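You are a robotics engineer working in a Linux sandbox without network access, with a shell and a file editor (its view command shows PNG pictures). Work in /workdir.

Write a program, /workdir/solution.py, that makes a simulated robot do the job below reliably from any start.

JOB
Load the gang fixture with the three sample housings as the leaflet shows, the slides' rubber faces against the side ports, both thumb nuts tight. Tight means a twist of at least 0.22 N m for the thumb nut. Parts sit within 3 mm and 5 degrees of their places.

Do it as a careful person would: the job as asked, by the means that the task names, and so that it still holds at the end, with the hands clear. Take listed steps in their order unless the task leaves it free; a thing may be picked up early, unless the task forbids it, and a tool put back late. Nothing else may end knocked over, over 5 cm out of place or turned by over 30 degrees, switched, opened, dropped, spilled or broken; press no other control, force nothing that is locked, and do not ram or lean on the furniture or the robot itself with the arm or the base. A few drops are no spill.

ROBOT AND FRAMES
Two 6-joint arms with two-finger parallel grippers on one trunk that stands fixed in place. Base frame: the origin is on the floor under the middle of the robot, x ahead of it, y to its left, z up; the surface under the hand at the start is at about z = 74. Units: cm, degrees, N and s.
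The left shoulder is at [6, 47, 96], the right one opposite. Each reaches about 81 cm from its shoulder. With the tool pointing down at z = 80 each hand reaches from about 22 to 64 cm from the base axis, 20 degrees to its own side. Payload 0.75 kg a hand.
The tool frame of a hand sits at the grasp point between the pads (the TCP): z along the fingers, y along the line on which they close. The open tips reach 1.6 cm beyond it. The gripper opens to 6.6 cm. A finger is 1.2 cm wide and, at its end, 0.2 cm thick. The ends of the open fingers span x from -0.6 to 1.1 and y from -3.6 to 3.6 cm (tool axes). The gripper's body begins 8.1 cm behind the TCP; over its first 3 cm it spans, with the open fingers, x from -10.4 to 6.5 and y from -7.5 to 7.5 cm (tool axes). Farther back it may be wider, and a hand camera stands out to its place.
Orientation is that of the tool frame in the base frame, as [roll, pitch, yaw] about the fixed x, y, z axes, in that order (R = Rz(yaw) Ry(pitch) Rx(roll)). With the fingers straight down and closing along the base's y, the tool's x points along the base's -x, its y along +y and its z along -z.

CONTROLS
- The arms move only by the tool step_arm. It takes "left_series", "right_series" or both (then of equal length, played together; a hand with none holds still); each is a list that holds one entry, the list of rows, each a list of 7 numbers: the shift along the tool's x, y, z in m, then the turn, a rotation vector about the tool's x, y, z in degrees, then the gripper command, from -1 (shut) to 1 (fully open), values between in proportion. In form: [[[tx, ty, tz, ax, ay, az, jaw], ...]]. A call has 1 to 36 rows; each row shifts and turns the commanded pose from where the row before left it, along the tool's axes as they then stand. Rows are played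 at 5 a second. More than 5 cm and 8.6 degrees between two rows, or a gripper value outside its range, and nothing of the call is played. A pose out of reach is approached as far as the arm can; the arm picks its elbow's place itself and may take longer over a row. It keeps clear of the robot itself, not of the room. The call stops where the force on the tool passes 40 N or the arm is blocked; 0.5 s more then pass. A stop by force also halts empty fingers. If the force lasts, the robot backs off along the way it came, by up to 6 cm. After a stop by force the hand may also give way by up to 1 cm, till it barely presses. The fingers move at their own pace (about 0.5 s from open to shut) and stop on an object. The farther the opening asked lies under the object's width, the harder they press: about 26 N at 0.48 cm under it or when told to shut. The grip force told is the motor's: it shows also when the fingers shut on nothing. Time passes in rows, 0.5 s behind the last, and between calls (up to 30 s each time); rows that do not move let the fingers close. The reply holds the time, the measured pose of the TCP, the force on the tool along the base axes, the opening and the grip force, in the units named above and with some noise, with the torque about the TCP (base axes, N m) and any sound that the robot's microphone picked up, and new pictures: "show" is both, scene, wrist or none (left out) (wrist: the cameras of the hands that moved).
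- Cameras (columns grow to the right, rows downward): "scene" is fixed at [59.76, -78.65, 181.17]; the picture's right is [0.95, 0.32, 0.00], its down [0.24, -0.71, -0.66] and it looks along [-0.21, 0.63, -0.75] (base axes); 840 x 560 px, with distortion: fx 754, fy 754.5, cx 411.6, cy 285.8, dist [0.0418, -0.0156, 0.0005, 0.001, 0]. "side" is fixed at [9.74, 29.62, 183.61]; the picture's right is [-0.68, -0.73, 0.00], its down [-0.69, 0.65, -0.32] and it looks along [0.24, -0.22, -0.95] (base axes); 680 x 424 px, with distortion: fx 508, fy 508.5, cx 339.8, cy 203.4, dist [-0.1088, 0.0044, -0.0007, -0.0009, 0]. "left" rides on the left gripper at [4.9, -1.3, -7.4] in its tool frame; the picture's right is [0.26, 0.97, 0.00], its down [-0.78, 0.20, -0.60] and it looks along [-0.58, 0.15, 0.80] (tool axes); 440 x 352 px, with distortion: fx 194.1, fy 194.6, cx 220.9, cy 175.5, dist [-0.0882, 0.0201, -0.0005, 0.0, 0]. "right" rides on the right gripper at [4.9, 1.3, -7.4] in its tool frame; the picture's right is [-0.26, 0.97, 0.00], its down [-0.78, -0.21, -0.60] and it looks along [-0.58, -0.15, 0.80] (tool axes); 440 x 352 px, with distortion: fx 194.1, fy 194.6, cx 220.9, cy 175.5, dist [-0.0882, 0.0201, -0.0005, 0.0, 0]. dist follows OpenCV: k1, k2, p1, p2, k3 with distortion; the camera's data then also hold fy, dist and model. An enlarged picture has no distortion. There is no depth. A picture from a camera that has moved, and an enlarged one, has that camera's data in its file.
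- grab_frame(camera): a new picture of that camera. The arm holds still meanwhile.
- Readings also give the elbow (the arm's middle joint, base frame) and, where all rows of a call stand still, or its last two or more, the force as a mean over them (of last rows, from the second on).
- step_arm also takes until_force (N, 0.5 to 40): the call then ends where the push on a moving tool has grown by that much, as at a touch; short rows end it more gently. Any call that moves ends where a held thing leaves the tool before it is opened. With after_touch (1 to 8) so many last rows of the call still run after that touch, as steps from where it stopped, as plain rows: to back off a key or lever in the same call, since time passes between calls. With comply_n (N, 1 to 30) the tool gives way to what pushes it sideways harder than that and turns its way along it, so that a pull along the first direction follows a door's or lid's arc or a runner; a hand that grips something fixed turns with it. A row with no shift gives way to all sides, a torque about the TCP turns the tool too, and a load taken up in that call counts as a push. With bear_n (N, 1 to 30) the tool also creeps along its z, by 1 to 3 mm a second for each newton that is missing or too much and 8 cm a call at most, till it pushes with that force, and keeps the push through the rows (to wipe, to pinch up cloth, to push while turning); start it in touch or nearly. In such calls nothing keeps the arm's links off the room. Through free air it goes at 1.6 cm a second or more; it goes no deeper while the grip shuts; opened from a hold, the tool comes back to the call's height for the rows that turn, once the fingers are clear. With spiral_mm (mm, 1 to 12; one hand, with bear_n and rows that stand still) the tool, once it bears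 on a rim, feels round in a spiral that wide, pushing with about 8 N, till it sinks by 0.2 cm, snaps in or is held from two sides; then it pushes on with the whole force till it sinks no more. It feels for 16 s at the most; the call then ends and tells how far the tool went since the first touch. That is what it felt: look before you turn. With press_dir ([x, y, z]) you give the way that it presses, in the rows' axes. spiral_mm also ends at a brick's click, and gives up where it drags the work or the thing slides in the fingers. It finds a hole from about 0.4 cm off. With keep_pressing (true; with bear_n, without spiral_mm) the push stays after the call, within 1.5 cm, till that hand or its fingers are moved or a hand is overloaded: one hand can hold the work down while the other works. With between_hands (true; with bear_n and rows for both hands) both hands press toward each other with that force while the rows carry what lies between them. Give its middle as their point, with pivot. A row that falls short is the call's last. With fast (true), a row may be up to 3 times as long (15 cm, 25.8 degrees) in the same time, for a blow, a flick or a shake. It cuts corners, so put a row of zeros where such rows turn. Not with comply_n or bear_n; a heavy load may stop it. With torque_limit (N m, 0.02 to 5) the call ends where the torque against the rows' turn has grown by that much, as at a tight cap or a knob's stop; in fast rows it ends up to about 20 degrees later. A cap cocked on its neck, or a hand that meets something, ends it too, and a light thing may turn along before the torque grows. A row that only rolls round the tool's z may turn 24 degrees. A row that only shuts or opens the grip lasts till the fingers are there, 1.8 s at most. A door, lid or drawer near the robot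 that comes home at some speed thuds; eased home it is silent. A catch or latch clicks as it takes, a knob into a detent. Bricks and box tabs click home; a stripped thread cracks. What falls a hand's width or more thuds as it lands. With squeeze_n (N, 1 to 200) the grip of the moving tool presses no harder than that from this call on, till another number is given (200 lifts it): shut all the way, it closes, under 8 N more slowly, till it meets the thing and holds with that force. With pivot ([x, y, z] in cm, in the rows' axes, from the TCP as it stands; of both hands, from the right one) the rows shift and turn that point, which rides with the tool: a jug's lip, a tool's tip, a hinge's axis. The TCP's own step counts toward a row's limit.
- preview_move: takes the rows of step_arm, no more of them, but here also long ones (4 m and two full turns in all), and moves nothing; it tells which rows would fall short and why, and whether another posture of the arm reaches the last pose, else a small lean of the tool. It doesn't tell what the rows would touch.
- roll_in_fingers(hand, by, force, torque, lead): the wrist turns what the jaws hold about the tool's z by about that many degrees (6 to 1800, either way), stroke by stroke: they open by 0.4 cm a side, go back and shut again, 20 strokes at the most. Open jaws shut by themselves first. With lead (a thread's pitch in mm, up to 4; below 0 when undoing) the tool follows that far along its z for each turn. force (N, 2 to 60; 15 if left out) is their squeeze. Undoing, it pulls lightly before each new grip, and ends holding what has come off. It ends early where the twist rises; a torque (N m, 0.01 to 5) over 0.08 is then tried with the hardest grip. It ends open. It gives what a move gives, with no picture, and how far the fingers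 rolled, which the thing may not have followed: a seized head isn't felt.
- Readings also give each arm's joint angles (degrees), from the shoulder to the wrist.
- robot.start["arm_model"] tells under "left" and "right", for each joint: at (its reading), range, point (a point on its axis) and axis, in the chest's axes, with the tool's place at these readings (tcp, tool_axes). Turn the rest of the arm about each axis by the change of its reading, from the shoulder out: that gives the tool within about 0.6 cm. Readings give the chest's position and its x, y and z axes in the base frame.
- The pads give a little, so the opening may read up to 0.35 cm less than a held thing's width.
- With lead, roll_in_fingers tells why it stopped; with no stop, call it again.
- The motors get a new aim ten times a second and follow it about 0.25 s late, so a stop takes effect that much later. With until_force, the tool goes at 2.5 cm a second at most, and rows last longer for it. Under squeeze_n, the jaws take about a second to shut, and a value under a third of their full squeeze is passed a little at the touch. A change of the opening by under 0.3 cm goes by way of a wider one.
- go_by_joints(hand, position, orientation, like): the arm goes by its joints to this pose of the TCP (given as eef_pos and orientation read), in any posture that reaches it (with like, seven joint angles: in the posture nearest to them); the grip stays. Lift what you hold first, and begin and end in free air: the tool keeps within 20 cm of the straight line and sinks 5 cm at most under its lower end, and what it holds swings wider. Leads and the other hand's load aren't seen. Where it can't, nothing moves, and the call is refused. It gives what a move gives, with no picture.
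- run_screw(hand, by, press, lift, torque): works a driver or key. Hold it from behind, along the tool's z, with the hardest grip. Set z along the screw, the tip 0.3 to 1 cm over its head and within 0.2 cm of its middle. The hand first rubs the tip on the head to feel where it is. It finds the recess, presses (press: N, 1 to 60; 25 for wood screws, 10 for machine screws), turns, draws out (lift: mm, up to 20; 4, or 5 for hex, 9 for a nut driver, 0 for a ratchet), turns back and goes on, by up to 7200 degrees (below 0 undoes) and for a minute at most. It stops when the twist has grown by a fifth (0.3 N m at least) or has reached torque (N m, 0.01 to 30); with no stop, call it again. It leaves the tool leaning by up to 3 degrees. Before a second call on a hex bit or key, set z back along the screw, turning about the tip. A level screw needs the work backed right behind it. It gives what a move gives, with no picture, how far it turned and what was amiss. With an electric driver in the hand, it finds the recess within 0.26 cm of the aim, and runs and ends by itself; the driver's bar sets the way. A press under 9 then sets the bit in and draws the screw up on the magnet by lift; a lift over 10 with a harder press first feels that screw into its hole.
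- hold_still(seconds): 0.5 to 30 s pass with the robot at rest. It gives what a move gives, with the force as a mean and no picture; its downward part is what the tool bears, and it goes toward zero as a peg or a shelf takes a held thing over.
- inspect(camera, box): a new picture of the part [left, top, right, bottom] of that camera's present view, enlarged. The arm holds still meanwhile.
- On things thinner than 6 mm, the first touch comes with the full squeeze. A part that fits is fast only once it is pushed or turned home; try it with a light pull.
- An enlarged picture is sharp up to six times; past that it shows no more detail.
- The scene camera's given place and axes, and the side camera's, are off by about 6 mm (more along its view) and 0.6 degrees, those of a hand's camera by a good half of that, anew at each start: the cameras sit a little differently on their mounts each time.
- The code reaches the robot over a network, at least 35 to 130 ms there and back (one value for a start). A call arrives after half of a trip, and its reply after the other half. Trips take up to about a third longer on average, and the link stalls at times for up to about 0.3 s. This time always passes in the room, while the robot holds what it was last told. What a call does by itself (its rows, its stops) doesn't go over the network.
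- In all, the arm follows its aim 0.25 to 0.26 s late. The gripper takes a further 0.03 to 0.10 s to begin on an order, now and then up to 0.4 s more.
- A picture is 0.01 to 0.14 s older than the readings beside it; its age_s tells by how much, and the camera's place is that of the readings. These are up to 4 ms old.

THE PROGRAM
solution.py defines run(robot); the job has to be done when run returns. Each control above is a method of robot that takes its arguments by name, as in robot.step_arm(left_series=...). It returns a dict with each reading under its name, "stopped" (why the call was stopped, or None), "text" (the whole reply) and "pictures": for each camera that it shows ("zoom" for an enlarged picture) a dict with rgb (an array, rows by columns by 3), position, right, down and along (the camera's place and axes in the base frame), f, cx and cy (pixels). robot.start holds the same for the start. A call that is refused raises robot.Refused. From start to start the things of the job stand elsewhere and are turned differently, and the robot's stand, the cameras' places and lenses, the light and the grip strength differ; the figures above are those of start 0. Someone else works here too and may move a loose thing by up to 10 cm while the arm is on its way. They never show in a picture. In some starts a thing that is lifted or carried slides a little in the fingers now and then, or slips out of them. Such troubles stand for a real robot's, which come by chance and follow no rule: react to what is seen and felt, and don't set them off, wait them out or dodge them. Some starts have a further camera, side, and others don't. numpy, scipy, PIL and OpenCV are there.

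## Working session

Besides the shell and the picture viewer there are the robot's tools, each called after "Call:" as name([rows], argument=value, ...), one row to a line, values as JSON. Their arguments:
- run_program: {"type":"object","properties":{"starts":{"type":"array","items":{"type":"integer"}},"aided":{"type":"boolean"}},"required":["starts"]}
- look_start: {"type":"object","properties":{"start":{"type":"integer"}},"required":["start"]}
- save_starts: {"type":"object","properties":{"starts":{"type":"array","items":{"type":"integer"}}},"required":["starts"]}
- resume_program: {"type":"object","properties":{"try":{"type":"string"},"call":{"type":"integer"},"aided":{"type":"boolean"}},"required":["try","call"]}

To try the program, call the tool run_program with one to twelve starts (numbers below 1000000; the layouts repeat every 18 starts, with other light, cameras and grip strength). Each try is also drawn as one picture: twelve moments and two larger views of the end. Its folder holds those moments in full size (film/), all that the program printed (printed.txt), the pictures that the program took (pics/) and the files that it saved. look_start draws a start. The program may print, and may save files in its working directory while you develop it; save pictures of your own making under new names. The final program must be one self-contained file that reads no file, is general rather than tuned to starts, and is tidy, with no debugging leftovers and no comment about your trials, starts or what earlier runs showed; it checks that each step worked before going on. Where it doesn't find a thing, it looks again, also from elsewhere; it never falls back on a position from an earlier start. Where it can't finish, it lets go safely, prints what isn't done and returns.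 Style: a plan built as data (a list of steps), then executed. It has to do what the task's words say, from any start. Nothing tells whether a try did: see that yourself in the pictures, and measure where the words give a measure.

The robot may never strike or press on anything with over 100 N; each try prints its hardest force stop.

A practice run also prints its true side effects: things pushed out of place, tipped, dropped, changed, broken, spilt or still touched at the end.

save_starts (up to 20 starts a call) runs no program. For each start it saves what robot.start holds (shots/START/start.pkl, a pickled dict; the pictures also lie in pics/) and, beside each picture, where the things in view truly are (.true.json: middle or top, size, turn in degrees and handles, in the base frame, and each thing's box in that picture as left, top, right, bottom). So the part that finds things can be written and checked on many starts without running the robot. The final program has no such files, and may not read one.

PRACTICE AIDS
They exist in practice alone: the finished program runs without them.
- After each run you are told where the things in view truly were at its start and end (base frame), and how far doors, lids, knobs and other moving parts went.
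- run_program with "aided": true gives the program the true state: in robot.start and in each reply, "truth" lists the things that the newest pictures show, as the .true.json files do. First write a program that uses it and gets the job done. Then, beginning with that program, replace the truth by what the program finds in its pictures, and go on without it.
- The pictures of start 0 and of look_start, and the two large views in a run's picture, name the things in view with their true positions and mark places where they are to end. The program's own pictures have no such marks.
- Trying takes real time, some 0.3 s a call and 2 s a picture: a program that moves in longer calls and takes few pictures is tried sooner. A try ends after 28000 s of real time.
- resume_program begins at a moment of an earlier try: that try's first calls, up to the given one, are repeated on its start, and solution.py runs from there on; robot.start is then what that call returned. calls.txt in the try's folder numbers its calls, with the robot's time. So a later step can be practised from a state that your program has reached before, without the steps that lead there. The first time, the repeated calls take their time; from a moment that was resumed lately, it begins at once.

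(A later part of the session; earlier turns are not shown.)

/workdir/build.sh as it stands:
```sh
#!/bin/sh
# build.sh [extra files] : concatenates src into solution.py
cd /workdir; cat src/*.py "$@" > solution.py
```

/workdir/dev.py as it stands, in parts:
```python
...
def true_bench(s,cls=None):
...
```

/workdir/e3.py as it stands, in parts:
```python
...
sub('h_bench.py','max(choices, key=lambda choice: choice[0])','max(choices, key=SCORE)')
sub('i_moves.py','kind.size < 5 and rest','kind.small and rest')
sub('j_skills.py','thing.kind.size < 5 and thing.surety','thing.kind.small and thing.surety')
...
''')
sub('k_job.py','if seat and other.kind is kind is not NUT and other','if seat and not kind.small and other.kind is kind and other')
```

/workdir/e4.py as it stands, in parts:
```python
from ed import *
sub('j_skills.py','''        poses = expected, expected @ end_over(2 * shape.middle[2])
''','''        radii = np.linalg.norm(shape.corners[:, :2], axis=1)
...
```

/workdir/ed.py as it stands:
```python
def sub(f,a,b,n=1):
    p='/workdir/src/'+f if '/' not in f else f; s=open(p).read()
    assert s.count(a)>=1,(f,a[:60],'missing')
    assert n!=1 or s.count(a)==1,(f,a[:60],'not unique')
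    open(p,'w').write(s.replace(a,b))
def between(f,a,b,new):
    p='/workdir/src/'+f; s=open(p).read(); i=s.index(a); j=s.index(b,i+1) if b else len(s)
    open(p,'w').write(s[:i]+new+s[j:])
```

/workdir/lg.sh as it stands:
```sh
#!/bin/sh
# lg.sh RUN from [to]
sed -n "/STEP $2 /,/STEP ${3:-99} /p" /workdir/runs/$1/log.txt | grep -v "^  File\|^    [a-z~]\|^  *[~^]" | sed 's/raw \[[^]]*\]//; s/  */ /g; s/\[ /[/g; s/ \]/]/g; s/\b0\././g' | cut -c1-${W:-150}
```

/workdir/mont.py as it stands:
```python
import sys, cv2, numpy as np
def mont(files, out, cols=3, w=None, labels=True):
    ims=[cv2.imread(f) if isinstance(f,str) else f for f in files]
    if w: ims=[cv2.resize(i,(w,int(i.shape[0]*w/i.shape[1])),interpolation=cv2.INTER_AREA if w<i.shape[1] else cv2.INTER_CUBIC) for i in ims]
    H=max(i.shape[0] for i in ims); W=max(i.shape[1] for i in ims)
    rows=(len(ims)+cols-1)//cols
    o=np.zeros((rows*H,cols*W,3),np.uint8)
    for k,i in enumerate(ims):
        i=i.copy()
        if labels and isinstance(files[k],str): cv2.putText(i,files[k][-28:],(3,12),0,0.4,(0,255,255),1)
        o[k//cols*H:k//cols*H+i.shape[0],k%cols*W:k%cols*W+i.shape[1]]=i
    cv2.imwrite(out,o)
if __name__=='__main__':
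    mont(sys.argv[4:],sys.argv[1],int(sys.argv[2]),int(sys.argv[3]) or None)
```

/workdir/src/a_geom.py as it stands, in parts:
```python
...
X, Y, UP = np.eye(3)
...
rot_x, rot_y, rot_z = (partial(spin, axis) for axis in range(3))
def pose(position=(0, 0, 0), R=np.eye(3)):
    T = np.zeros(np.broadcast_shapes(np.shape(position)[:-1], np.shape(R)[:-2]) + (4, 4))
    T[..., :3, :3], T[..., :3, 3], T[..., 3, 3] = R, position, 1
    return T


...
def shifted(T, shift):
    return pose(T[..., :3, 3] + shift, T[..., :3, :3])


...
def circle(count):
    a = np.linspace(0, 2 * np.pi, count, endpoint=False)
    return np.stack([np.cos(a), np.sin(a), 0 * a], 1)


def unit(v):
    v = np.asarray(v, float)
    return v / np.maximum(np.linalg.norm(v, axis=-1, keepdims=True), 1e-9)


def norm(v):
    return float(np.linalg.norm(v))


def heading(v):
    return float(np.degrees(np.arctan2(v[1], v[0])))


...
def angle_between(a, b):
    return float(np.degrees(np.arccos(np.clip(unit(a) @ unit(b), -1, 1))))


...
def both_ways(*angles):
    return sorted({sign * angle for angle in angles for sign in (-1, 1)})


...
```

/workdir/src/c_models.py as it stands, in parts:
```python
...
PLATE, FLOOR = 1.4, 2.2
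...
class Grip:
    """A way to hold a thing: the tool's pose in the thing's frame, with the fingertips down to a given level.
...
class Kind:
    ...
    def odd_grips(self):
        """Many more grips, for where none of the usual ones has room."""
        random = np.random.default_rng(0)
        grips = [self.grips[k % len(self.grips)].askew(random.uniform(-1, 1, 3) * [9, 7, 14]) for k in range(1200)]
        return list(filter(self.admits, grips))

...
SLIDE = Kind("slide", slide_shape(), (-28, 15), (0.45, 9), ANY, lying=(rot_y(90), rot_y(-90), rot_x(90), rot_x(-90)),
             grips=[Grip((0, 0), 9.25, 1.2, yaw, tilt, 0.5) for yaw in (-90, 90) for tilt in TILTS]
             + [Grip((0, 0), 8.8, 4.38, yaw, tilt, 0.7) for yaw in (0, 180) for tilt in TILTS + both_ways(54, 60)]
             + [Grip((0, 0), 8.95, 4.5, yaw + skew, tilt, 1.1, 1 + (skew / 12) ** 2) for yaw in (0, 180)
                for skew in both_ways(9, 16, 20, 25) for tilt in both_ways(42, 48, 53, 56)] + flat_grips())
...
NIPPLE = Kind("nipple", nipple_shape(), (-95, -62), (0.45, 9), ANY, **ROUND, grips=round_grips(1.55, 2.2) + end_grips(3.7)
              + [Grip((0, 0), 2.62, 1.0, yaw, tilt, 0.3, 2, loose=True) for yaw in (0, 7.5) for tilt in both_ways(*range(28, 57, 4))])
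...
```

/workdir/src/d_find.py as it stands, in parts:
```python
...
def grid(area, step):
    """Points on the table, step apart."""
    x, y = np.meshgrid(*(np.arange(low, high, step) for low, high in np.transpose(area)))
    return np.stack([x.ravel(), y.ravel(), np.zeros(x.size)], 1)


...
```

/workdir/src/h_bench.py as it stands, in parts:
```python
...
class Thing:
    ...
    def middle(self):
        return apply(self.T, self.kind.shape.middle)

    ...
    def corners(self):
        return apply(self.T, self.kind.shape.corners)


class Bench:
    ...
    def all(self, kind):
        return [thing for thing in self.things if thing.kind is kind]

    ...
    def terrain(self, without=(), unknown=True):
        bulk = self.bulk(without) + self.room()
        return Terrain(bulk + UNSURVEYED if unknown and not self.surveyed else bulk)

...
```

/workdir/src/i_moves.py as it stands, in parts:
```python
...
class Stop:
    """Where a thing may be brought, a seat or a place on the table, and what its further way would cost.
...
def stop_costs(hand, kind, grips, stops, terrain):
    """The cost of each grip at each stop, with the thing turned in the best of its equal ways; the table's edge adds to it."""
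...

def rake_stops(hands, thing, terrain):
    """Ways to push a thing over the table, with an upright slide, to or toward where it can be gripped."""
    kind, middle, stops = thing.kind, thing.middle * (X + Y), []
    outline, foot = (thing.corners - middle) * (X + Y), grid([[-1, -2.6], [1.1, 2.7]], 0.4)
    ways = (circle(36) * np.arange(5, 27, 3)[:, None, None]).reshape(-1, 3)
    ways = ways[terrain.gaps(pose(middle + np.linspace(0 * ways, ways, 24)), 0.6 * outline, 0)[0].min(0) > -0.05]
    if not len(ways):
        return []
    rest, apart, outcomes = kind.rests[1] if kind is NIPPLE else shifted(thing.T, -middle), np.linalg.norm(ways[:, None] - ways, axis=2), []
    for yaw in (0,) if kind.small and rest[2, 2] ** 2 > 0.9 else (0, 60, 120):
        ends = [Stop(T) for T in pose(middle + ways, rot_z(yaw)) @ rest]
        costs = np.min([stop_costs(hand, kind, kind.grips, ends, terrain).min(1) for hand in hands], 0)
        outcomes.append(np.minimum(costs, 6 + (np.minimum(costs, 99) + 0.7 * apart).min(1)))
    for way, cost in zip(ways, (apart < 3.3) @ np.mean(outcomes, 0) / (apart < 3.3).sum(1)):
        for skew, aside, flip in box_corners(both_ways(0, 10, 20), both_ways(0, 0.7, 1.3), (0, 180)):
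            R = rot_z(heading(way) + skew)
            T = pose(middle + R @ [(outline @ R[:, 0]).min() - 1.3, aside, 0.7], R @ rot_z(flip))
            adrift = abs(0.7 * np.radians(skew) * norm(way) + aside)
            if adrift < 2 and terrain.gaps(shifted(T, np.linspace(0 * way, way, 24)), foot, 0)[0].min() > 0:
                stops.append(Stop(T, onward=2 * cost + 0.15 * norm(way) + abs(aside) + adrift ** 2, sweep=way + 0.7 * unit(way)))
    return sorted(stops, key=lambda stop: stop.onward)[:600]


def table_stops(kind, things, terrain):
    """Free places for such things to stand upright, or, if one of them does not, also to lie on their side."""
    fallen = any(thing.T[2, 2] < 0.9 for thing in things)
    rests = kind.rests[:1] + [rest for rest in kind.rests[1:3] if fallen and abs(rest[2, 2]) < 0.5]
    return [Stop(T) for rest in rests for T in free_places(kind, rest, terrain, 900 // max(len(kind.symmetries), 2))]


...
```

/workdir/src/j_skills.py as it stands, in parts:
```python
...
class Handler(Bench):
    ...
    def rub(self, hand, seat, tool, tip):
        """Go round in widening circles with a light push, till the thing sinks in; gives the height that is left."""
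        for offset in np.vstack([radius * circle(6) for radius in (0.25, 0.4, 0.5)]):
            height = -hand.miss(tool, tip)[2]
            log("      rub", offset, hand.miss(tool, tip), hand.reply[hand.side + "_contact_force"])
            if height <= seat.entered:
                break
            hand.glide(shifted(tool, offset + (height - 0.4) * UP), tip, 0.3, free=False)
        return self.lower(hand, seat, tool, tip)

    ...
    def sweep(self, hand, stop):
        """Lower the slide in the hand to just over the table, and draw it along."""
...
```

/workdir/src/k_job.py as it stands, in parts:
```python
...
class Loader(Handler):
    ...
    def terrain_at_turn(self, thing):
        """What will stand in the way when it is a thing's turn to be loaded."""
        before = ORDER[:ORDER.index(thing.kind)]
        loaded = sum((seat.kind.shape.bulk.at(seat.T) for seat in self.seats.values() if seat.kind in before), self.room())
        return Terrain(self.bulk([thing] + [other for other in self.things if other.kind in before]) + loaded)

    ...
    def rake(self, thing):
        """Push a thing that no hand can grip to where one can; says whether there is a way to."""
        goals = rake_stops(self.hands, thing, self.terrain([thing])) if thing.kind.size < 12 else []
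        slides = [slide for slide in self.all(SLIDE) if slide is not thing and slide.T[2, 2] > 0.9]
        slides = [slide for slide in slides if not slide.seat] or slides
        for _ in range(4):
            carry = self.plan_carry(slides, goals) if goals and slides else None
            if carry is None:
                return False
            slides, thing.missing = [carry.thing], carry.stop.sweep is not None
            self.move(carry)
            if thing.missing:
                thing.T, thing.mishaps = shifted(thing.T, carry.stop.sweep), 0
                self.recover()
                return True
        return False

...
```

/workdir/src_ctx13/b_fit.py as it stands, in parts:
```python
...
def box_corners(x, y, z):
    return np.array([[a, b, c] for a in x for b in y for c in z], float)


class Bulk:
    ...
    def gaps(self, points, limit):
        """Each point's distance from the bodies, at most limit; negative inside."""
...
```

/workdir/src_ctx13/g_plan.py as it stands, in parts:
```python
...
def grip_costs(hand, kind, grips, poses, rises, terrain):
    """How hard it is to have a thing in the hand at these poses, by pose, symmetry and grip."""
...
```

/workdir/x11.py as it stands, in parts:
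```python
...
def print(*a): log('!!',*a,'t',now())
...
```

```bash
cd /workdir && for s in 36 41; do echo == $s; W=110 ./lg.sh 041_start$s 4 | awk '/^STEP/{print n" rubs"; n=0; print} /^ rub/{n++} /put off|!!/{print} END{print n" rubs"}' | cut -c1-90; done; W=140 ./lg.sh 041_start39 7 | head -22
```

```text
== 36
 rubs
STEP 4 again 0 0 .6 t 26.9 cpu 2.02 MB 151
 put off .13 .29
16 rubs
STEP 5 again .2 0 -.7 t 74.3 cpu 2.58 MB 151
 put off .13 .29
8 rubs
STEP 6 again 0 .2 .5 t 107.8 cpu 3.12 MB 151
 put off .14 .45
17 rubs
STEP 7 again -.1 -.1 1.0 t 158.6 cpu 3.7 MB 151
 put off .14 .39
33 rubs
== 41
 rubs
STEP 4 again 0 0 .6 t .0 cpu .75 MB 102
 put off .04 .34
3 rubs
STEP 5 again .2 0 -.7 t 46.7 cpu 1.41 MB 131
 put off .06 .16
18 rubs
STEP 6 again 0 .2 .5 t 107.0 cpu 2.02 MB 139
 put off .07 .27
0 rubs
STEP 7 again -.1 -.1 1.0 t 136.2 cpu 2.51 MB 139
 put off .06 .35
18 rubs
STEP 7 again -.1 -.1 1.0 t 149.6 cpu 3.55 MB 153
 carry left bar [-1.03 . 12.43] to bar [-1.03 . 12.43] sweep None tilt 42 yaw 180 w 3.0 cost 6.86 t 149.6
 look 15 bar 0 [.12 -.17 -.07 -.25 .08 -.23] .9 150 1.92
 short 1.03 -2.0
 line up [-.16 .09 -.07]
 width 2.97 3.0 [.03 .11 .01]
 TRUTH bar centre [-2.3 -.2 16.9] believed [-.91 -.17 12.96] foot 14.0 yaw 94.0 tilt 8
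!! again: the left arm was stopped: stopped in row 3 (left hand): the force on the tool passed its limit at 40 N (the readings are from afte
 carry left bar [-.91 -.17 12.36] to bar [-1.03 . 12.43] sweep None tilt 42 yaw 180 w 3.0 cost 3.43 t 163.6
 TRUTH bar centre [-2.2 -.3 17.4] believed [-.91 -.17 12.96] foot 14.0 yaw 94.0 tilt 9
!! again: the left arm was stopped: stopped in row 4 (left hand): the force on the tool passed its limit at 40 N (the readings are from afte
 carry left bar [-.91 -.17 12.36] to bar [-1.03 . 12.43] sweep None tilt 42 yaw 180 w 3.0 cost 3.43 t 167.9
 look 16 bar 0 [.02 -.02 .25 -.68 -.11 -.27] .21 26 5.94
 look 16 bar 1 [.05 -.02 -.05 11.84 .12 1.36] .92 107 1.0
 TRUTH bar centre [-1.2 1.3 18.9] believed [-1.21 1.3 18.92] foot 14.7 yaw 91.0 tilt 13
!! again: the bar has slid in the fingers t 171.6
 carry left bar [-1.21 1.42 18.34] to bar [-1.03 . 12.43] sweep None tilt 54 yaw 179 w 3.0 cost 4.82 t 176.5
 look 17 bar 0 [-.01 -.01 -.01 -.17 -.16 -.23] .87 63 .41
 look 18 fixture 0 [-.03 .04 -.02 .04 -. -.02] .81 15 .21
 line up [.01 .03 .12 -.09 .03 .09]
 insert .9 [-.17 .28 -2.24] [7.6, -3.1, 4.9]
 trim [-.14 .26 -2.23]
```

```bash
cd /workdir && python3 - <<'EOF'
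from ed import *
sub('j_skills.py','for radius in (0.25, 0.4, 0.5)]','for radius in (0.3, 0.55, 0.8, 0.8)]')
EOF
cat > t62.py <<'EOF'
from dev import *
b=true_bench(5,Loader); t=[t for t in b.all(NIPPLE) if t.middle[0]>8][0]
for label,terr in (('now',b.terrain([t,b.all(SLIDE)[0]])),('no slides',b.terrain([t]+b.all(SLIDE))),('turn',b.terrain_at_turn(t))):
  print(label)
  for y in range(-9,-24,-2):
    row=f'{y:4d} '
    for x in (10.3,11,12,13,14,15,16):
        s=''
        for yaw in range(0,180,30):
            T=pose([x,y,0],rot_z(yaw))@NIPPLE.rests[1]
            if terr.gaps(T,NIPPLE.surface,0)[0]<-.1: s+='#'; continue
            c=stop_costs(b.hands[1],NIPPLE,NIPPLE.grips,[Stop(T)],terr).min()
            if np.isinf(c): s+='o' if np.isfinite(grip_costs(b.hands[1],NIPPLE,NIPPLE.odd_grips[::2],[T],[.7],terr).min()) else '.'
            else: s+='G'
        row+=s+' '
    print(row)
EOF
timeout 550 python3 t62.py
```

```text
now
  -9 ###.## ...... ...... ...... ...... ...... #...## 
 -11 ###.## ...... ...... ...... ...... .....# ###### 
 -13 ###.## ...... ...... ...... ...... #...## ###### 
 -15 ###.## ...... ...... ...... .....# ###### ###### 
 -17 ###.## ...... ...... ...... ##..## ###### ###### 
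 -19 ..##.# ..##.. ...... ...... .#.#.# ###### ###### 
 -21 ###### ###### ##.... ...... ...... ...... ...... 
 -23 ###### ###### ###..# ...... ...... ...... ...... 
no slides
  -9 ###.## ...... ...... ...... ...... ...... #...## 
 -11 ###.## ...... ...... ...... ...... .....# ###### 
 -13 ###.## ...... ...... ...... ...... #...## ###### 
 -15 ###.## ...... ...... ...... .....# ###### ###### 
 -17 ###.## ...... .oo.oo .oo.G. ##..## ###### ###### 
 -19 ..##.# .o##.. .oo.GG .oooGo .#.#G# ###### ###### 
 -21 ###### ###### ##..G. .o.oG. oo.oG. .o..G. .oo... 
 -23 ###### ###### ###..# oo.o.. oo.Go. oGoGo. oGoGGo 
turn
  -9 ###.## ...... ...... ...... ...... ...... #...## 
 -11 ###.## ...... ...... ...... ...... .....# ###### 
 -13 ###.## ...... ...... ...... ...... #...## ###### 
 -15 ###.## ...... ...... ...... .....# ###### ###### 
 -17 ###.## ...... .oo.oo .oo.G. ##..## ###### ###### 
 -19 ..##.# .o##.. .oo.GG .oooGo .#.#G# ###### ###### 
 -21 ###### ###### ##..G. .o.oG. oo.oG. .o..G. .oo... 
 -23 ###### ###### ###..# oo.o.. oo.Go. oGoGo. oGoGGo 
```

```bash
cd /workdir && cat > t63.py <<'EOF'
from dev import *
import dev,sys
dev.log=lambda *a:0
b=true_bench(5,Loader); t=[t for t in b.all(NIPPLE) if t.middle[0]>8][0]
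SLIDE.grips+=[Grip((0,side*np.sign(yaw)*np.sign(tilt)), 9.25, 1.2, yaw, tilt, 0.5, 1, loose=True) for yaw in (-90, 90) for tilt in both_ways(48,54,60) for side in (0,1.2)]
def show(t):
    goals=rake_stops(b.hands,t,b.terrain([t])); terr=b.terrain([b.all(SLIDE)[0]]); print(t.middle,len(goals))
    if not goals: return
    for h in b.hands:
        c=stop_costs(h,SLIDE,SLIDE.grips,goals,terr); tot=c+np.array([[g.onward] for g in goals])
        for k in np.argsort(tot.min(1))[:5]:
            if np.isfinite(tot[k].min()):
                g=goals[k]; G=SLIDE.grips[tot[k].argmin()]; print('  ',h.side,g.T[:2,3],'face',round(heading(g.T[:,0])),'sweep',g.sweep[:2],'onward',round(g.onward,1),'cost',round(c[k].min(),1),'w',G.width,'tilt',round(angle_between(G.T[:3,2],-UP)),G.T[:3,3])
show(t)
for p,yaw in (((10.6,-12.6),-72),((10.3,-17.2),-58),((12,-13),30)):
    t.T=pose([*p,0],rot_z(yaw))@NIPPLE.rests[1]; show(t)
EOF
timeout 550 python3 t63.py
```

```text
[11.9  -7.9   1.85] 392
   right [12.72 -5.65] face -110 sweep [-0.  -5.7] onward 44.0 cost 7.6 w 4.5 tilt 56 [ 0.25 -0.07 10.56]
   right [12.72 -5.65] face 70 sweep [-0.  -5.7] onward 44.0 cost 7.6 w 4.5 tilt 56 [-0.25  0.07 10.56]
   right [13.09 -5.84] face 60 sweep [-0.99 -5.61] onward 44.1 cost 7.7 w 4.5 tilt 53 [-0.23  0.06 10.6 ]
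   right [13.09 -5.84] face -120 sweep [-0.99 -5.61] onward 44.1 cost 7.7 w 4.5 tilt 53 [ 0.23 -0.06 10.6 ]
   right [12.32 -5.54] face -100 sweep [-0.  -5.7] onward 42.9 cost 9.2 w 4.5 tilt 56 [ 0.24 -0.11 10.56]
[ 10.6 -12.6   1.1] 96
   right [ 12.28 -10.02] face 70 sweep [-0.  -5.7] onward 39.4 cost 5.5 w 4.5 tilt 42 [-0.12  0.03 10.72]
   right [ 12.28 -10.02] face -110 sweep [-0.  -5.7] onward 39.4 cost 5.5 w 4.5 tilt 42 [ 0.12 -0.03 10.72]
   right [ 12.85 -10.23] face -110 sweep [-0.  -5.7] onward 39.8 cost 6.1 w 4.5 tilt 42 [ 0.12 -0.04 10.72]
   right [ 12.85 -10.23] face 70 sweep [-0.  -5.7] onward 39.8 cost 6.1 w 4.5 tilt 42 [-0.12  0.04 10.72]
   right [ 12.34 -15.33] face -70 sweep [0.  5.7] onward 53.4 cost 4.2 w 1.2 tilt 42 [-0.   -0.53 11.02]
[ 10.3 -17.2   1.1] 0
[ 12.  -13.    1.1] 116
   right [ 12.99 -10.27] face -110 sweep [-0.99 -5.61] onward 38.7 cost 6.3 w 4.5 tilt 42 [ 0.12 -0.04 10.72]
   right [ 12.99 -10.27] face 70 sweep [-0.99 -5.61] onward 38.7 cost 6.3 w 4.5 tilt 42 [-0.12  0.04 10.72]
   right [ 12.47 -10.33] face -100 sweep [-0.  -5.7] onward 38.1 cost 7.0 w 4.5 tilt 42 [ 0.11 -0.05 10.72]
   right [ 12.47 -10.33] face 80 sweep [-0.  -5.7] onward 38.1 cost 7.0 w 4.5 tilt 42 [-0.11  0.05 10.72]
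   right [ 12.   -10.45] face -90 sweep [-0.  -5.7] onward 37.7 cost 8.0 w 1.2 tilt 60 [-0.    0.38 10.8 ]
```

```bash
cd /workdir && cat > e5.py <<'EOF'
from ed import *
between('i_moves.py','def rake_stops(','def table_stops(','''def rake_stops(hands, thing, terrain, later):
    """Ways to push a thing over the table, with an upright slide, to or toward where it can be gripped now or later."""
    kind, middle, stops = thing.kind, thing.middle * (X + Y), []
    outline, foot = (thing.corners - middle) * (X + Y), grid([[-1, -2.6], [1.1, 2.7]], 0.4)
    ways = (circle(36) * np.arange(2, 27, 3)[:, None, None]).reshape(-1, 3)
    ways = ways[terrain.gaps(pose(middle + np.linspace(0 * ways, ways, 24)), 0.6 * outline, 0)[0].min(0) > -0.05]
    if not len(ways):
        return []
    rest, apart, outcomes = kind.rests[1] if kind is NIPPLE else shifted(thing.T, -middle), np.linalg.norm(ways[:, None] - ways, axis=2), []
    for yaw in (0,) if kind.small and rest[2, 2] ** 2 > 0.9 else (0, 60, 120):
        ends = [Stop(T) for T in pose(middle + ways, rot_z(yaw)) @ rest]
        costs = np.min([stop_costs(hand, kind, kind.grips, ends, each).min(1) for hand in hands for each in (terrain, later)], 0)
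        outcomes.append(np.minimum(costs, 6 + (np.minimum(costs, 99) + 0.7 * apart).min(1)))
    near = apart < np.minimum(3.3, 0.5 * np.linalg.norm(ways, axis=1, keepdims=True))
    for way, cost in zip(ways, near @ np.mean(outcomes, 0) / near.sum(1)):
        for skew, aside, flip in box_corners(both_ways(0, 10, 20), both_ways(0, 0.7, 1.3), (0, 180)):
            R = rot_z(heading(way) + skew)
            T = pose(middle + R @ [(outline @ R[:, 0]).min() - 1.3, aside, 0], R @ rot_z(flip))
            level = max(0.7, 0.12 - terrain.gaps(shifted(T, np.linspace(0 * way, way, 24)), foot, 0)[0].min())
            adrift = abs(0.7 * np.radians(skew) * norm(way) + aside)
            if adrift < 2 and level < min(PLATE + 0.3, thing.corners[:, 2].max() - 0.5):
                onward = 2 * cost + 0.15 * norm(way) + abs(aside) + adrift ** 2 + 4 * (level - 0.7)
                stops.append(Stop(shifted(T, level * UP), onward=onward, sweep=way + 0.7 * unit(way)))
    return sorted(stops, key=lambda stop: stop.onward)[:900]


''')
sub('k_job.py','rake_stops(self.hands, thing, self.terrain([thing])) if','rake_stops(self.hands, thing, self.terrain([thing]), self.terrain_at_turn(thing)) if')
EOF
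python3 e5.py; sed -i 's/^SLIDE.grips+=/if len(sys.argv)>1: SLIDE.grips+=/; s/goals=rake_stops(b.hands,t,b.terrain(\[t\]));/t0=time.time(); goals=rake_stops(b.hands,t,b.terrain([t]),b.terrain_at_turn(t)); print(time.time()-t0);/; s/g.T\[:2,3\],.face/g.T[:3,3],'"'"'face/' t63.py; timeout 550 python3 t63.py
```

```text
1.6312618255615234
[11.9  -7.9   1.85] 900
   left [11.09 -5.66  1.52] face -70 sweep [-0.  -2.7] onward 45.2 cost 7.1 w 4.5 tilt 56 [-0.25 -0.07 10.56]
   left [11.09 -5.66  1.52] face 110 sweep [-0.  -2.7] onward 45.2 cost 7.1 w 4.5 tilt 56 [ 0.25  0.07 10.56]
   left [11.09 -5.66  1.52] face -70 sweep [ 0.47 -2.66] onward 45.0 cost 7.6 w 4.5 tilt 56 [-0.25 -0.09 10.56]
   left [11.09 -5.66  1.52] face 110 sweep [ 0.47 -2.66] onward 45.0 cost 7.6 w 4.5 tilt 56 [ 0.25  0.09 10.56]
   left [11.09 -5.66  1.52] face 110 sweep [ 0.92 -2.54] onward 45.0 cost 8.5 w 4.5 tilt 56 [ 0.24  0.11 10.56]
   right [11.09 -5.66  1.7 ] face -70 sweep [  2.03 -11.52] onward 33.8 cost 5.1 w 1.2 tilt 48 [-0.   -0.63 10.97]
   right [11.09 -5.66  1.7 ] face 110 sweep [  2.03 -11.52] onward 33.8 cost 5.1 w 1.2 tilt 48 [-0.    0.63 10.97]
   right [11.09 -5.66  1.52] face 110 sweep [ 1.51 -8.57] onward 39.1 cost 5.2 w 1.2 tilt 48 [-0.    0.63 10.97]
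   right [11.09 -5.66  1.52] face -70 sweep [ 1.51 -8.57] onward 39.1 cost 5.2 w 1.2 tilt 48 [-0.   -0.63 10.97]
   right [11.09 -5.66  1.52] face 110 sweep [ 1.95 -5.36] onward 41.7 cost 5.2 w 1.2 tilt 48 [-0.    0.63 10.97]
1.1926777362823486
[ 10.6 -12.6   1.1] 678
   right [ 12.28 -10.02   0.7 ] face 70 sweep [-0.  -5.7] onward 29.3 cost 5.5 w 4.5 tilt 42 [-0.12  0.03 10.72]
   right [ 12.28 -10.02   0.7 ] face -110 sweep [-0.  -5.7] onward 29.3 cost 5.5 w 4.5 tilt 42 [ 0.12 -0.03 10.72]
   right [ 12.85 -10.23   0.76] face -110 sweep [-0.  -5.7] onward 29.9 cost 6.1 w 4.5 tilt 42 [ 0.12 -0.04 10.72]
   right [ 12.85 -10.23   0.76] face 70 sweep [-0.  -5.7] onward 29.9 cost 6.1 w 4.5 tilt 42 [-0.12  0.04 10.72]
   right [11.33 -9.24  1.52] face -80 sweep [ 1.51 -8.57] onward 32.3 cost 4.9 w 1.2 tilt 48 [-0.   -0.63 10.97]
1.3472025394439697
[ 10.3 -17.2   1.1] 606
   right [  8.25 -14.76   1.52] face -50 sweep [ 1.74 -2.07] onward 24.6 cost 1.3 w 1.2 tilt 30 [-0.   -0.3  11.08]
   right [  8.25 -14.76   1.52] face 130 sweep [ 1.74 -2.07] onward 24.6 cost 1.3 w 1.2 tilt 30 [-0.    0.3  11.08]
   right [  7.86 -15.16   1.52] face 140 sweep [ 1.74 -2.07] onward 24.7 cost 1.3 w 1.2 tilt 30 [-0.    0.3  11.08]
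   right [  7.86 -15.16   1.52] face -40 sweep [ 1.74 -2.07] onward 24.7 cost 1.3 w 1.2 tilt 30 [-0.   -0.3  11.08]
   right [  7.86 -15.16   1.52] face -40 sweep [ 2.07 -1.74] onward 24.7 cost 1.4 w 1.2 tilt 30 [-0.   -0.3  11.08]
1.1628758907318115
[ 12.  -13.    1.1] 900
   right [ 10.87 -10.63   1.52] face -80 sweep [ 1.51 -8.57] onward 28.4 cost 4.1 w 1.2 tilt 42 [-0.   -0.53 11.02]
   right [ 10.87 -10.63   1.52] face 100 sweep [ 1.51 -8.57] onward 28.4 cost 4.1 w 1.2 tilt 42 [-0.    0.53 11.02]
   right [ 11.56 -10.51   1.52] face -80 sweep [-0.  -8.7] onward 30.0 cost 4.1 w 1.2 tilt 42 [-0.   -0.53 11.02]
   right [ 11.56 -10.51   1.52] face 100 sweep [-0.  -8.7] onward 30.0 cost 4.1 w 1.2 tilt 42 [-0.    0.53 11.02]
   right [ 11.56 -10.51   1.52] face 100 sweep [ 0.99 -5.61] onward 30.4 cost 3.8 w 1.2 tilt 42 [-0.    0.53 11.02]
```

```bash
cd /workdir
timeout 400 python3 t25.py 5 8 9 11 13 2>&1 | sed 's/||.*nip(/|| ... nip(/' | cut -c1-520; ./build.sh xlog.py x11.py
```

```text
== 5 (52, 6) 20 moves 26 s 377 MB: sli(9,-24)r48w1.2y-90 SWEEP[  2.  -11.5] face -70 tilt48>(11,-6)[43] sli(11,-6)r48w1.2y-90>(-12,10)[13] || ... nip(-8,-35)r20>r[2] bar(-19,1)l16>b[1] nut(-14,22)l0>(-19,-2)[11] nut(-19,-2)r1c1.5>r[3] nut(-16,32)l0>l[0]
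== 8 (47, 11) 20 moves 22 s 381 MB: sli(-1,-24)r0w4.38y0>(-12,-24)[20] sli(-12,-24)l36w1.2y-90 SWEEP[ 3.1 17.4] face 70 tilt36>(14,-7)[12] sli(14,-7)l36w1.2y-90>(11,23)[11] || ... nip(-9,-32)r20>r[2] bar(-17,-16)l8>b[1] nut(-16,16)l0>(-16,-12)[10] nut(-16,-12)r1c1.5>r[3] nut(-14,39)l0>l[1]
== 9 (47, 11) 24 moves 38 s 384 MB: sli(-6,-24)l42w1.2y-90 SWEEP[-3.  -8.2] face 50 tilt42>(15,-6)[27] sli(15,-6)l42w1.2y-90>(-4,23)[12] sli(-4,23)l30w1.2y-90 SWEEP[ 4.1 23.3] face 80 tilt30>(13,-6)[9] sli(13,-6)l30w1.2y-90>(10,30)[10] sle(10,-16)r25c10.0>(-20,-8)[17] || ... nip(-15,33)l41>r[6] bar(-16,-5)l0>b[2] nut(-13,21)l0>(-16,-12)[10] nut(-16,-12)r1c1.5>r[3] nut(-14,28)l0>l[1]
== 11 (57, 1) 22 moves 35 s 384 MB: sli(-3,-25)r48w4.38y0 SWEEP[-2.7 -0.5] face 20 tilt48>(17,-18)[16] sli(17,-18)r48w4.38y0>(-12,-4)[18] || ... nip(15,-24)r35>r[5] bar(-18,5)l42>b[10] nut(-9,35)l10>(-19,-2)[14] nut(-19,-2)r5c4.5>r[6] nut(-17,33)l1c1.5>l[3]
== 13 (47, 11) 20 moves 27 s 384 MB: nip(14,-5)l29c11.1>(10,23)[19] sli(-7,-23)l42w1.2y-90 SWEEP[ 3.6 20.4] face 70 tilt42>(13,-12)[26] sli(13,-12)l42w1.2y-90>(-13,-6)[11] || ... nip(12,-32)r20>r[1] bar(-17,2)l0>b[2] nut(-13,24)l0>(-16,-12)[10] nut(-16,-12)r1c1.5>r[3] nut(-19,35)l0>l[2]
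```

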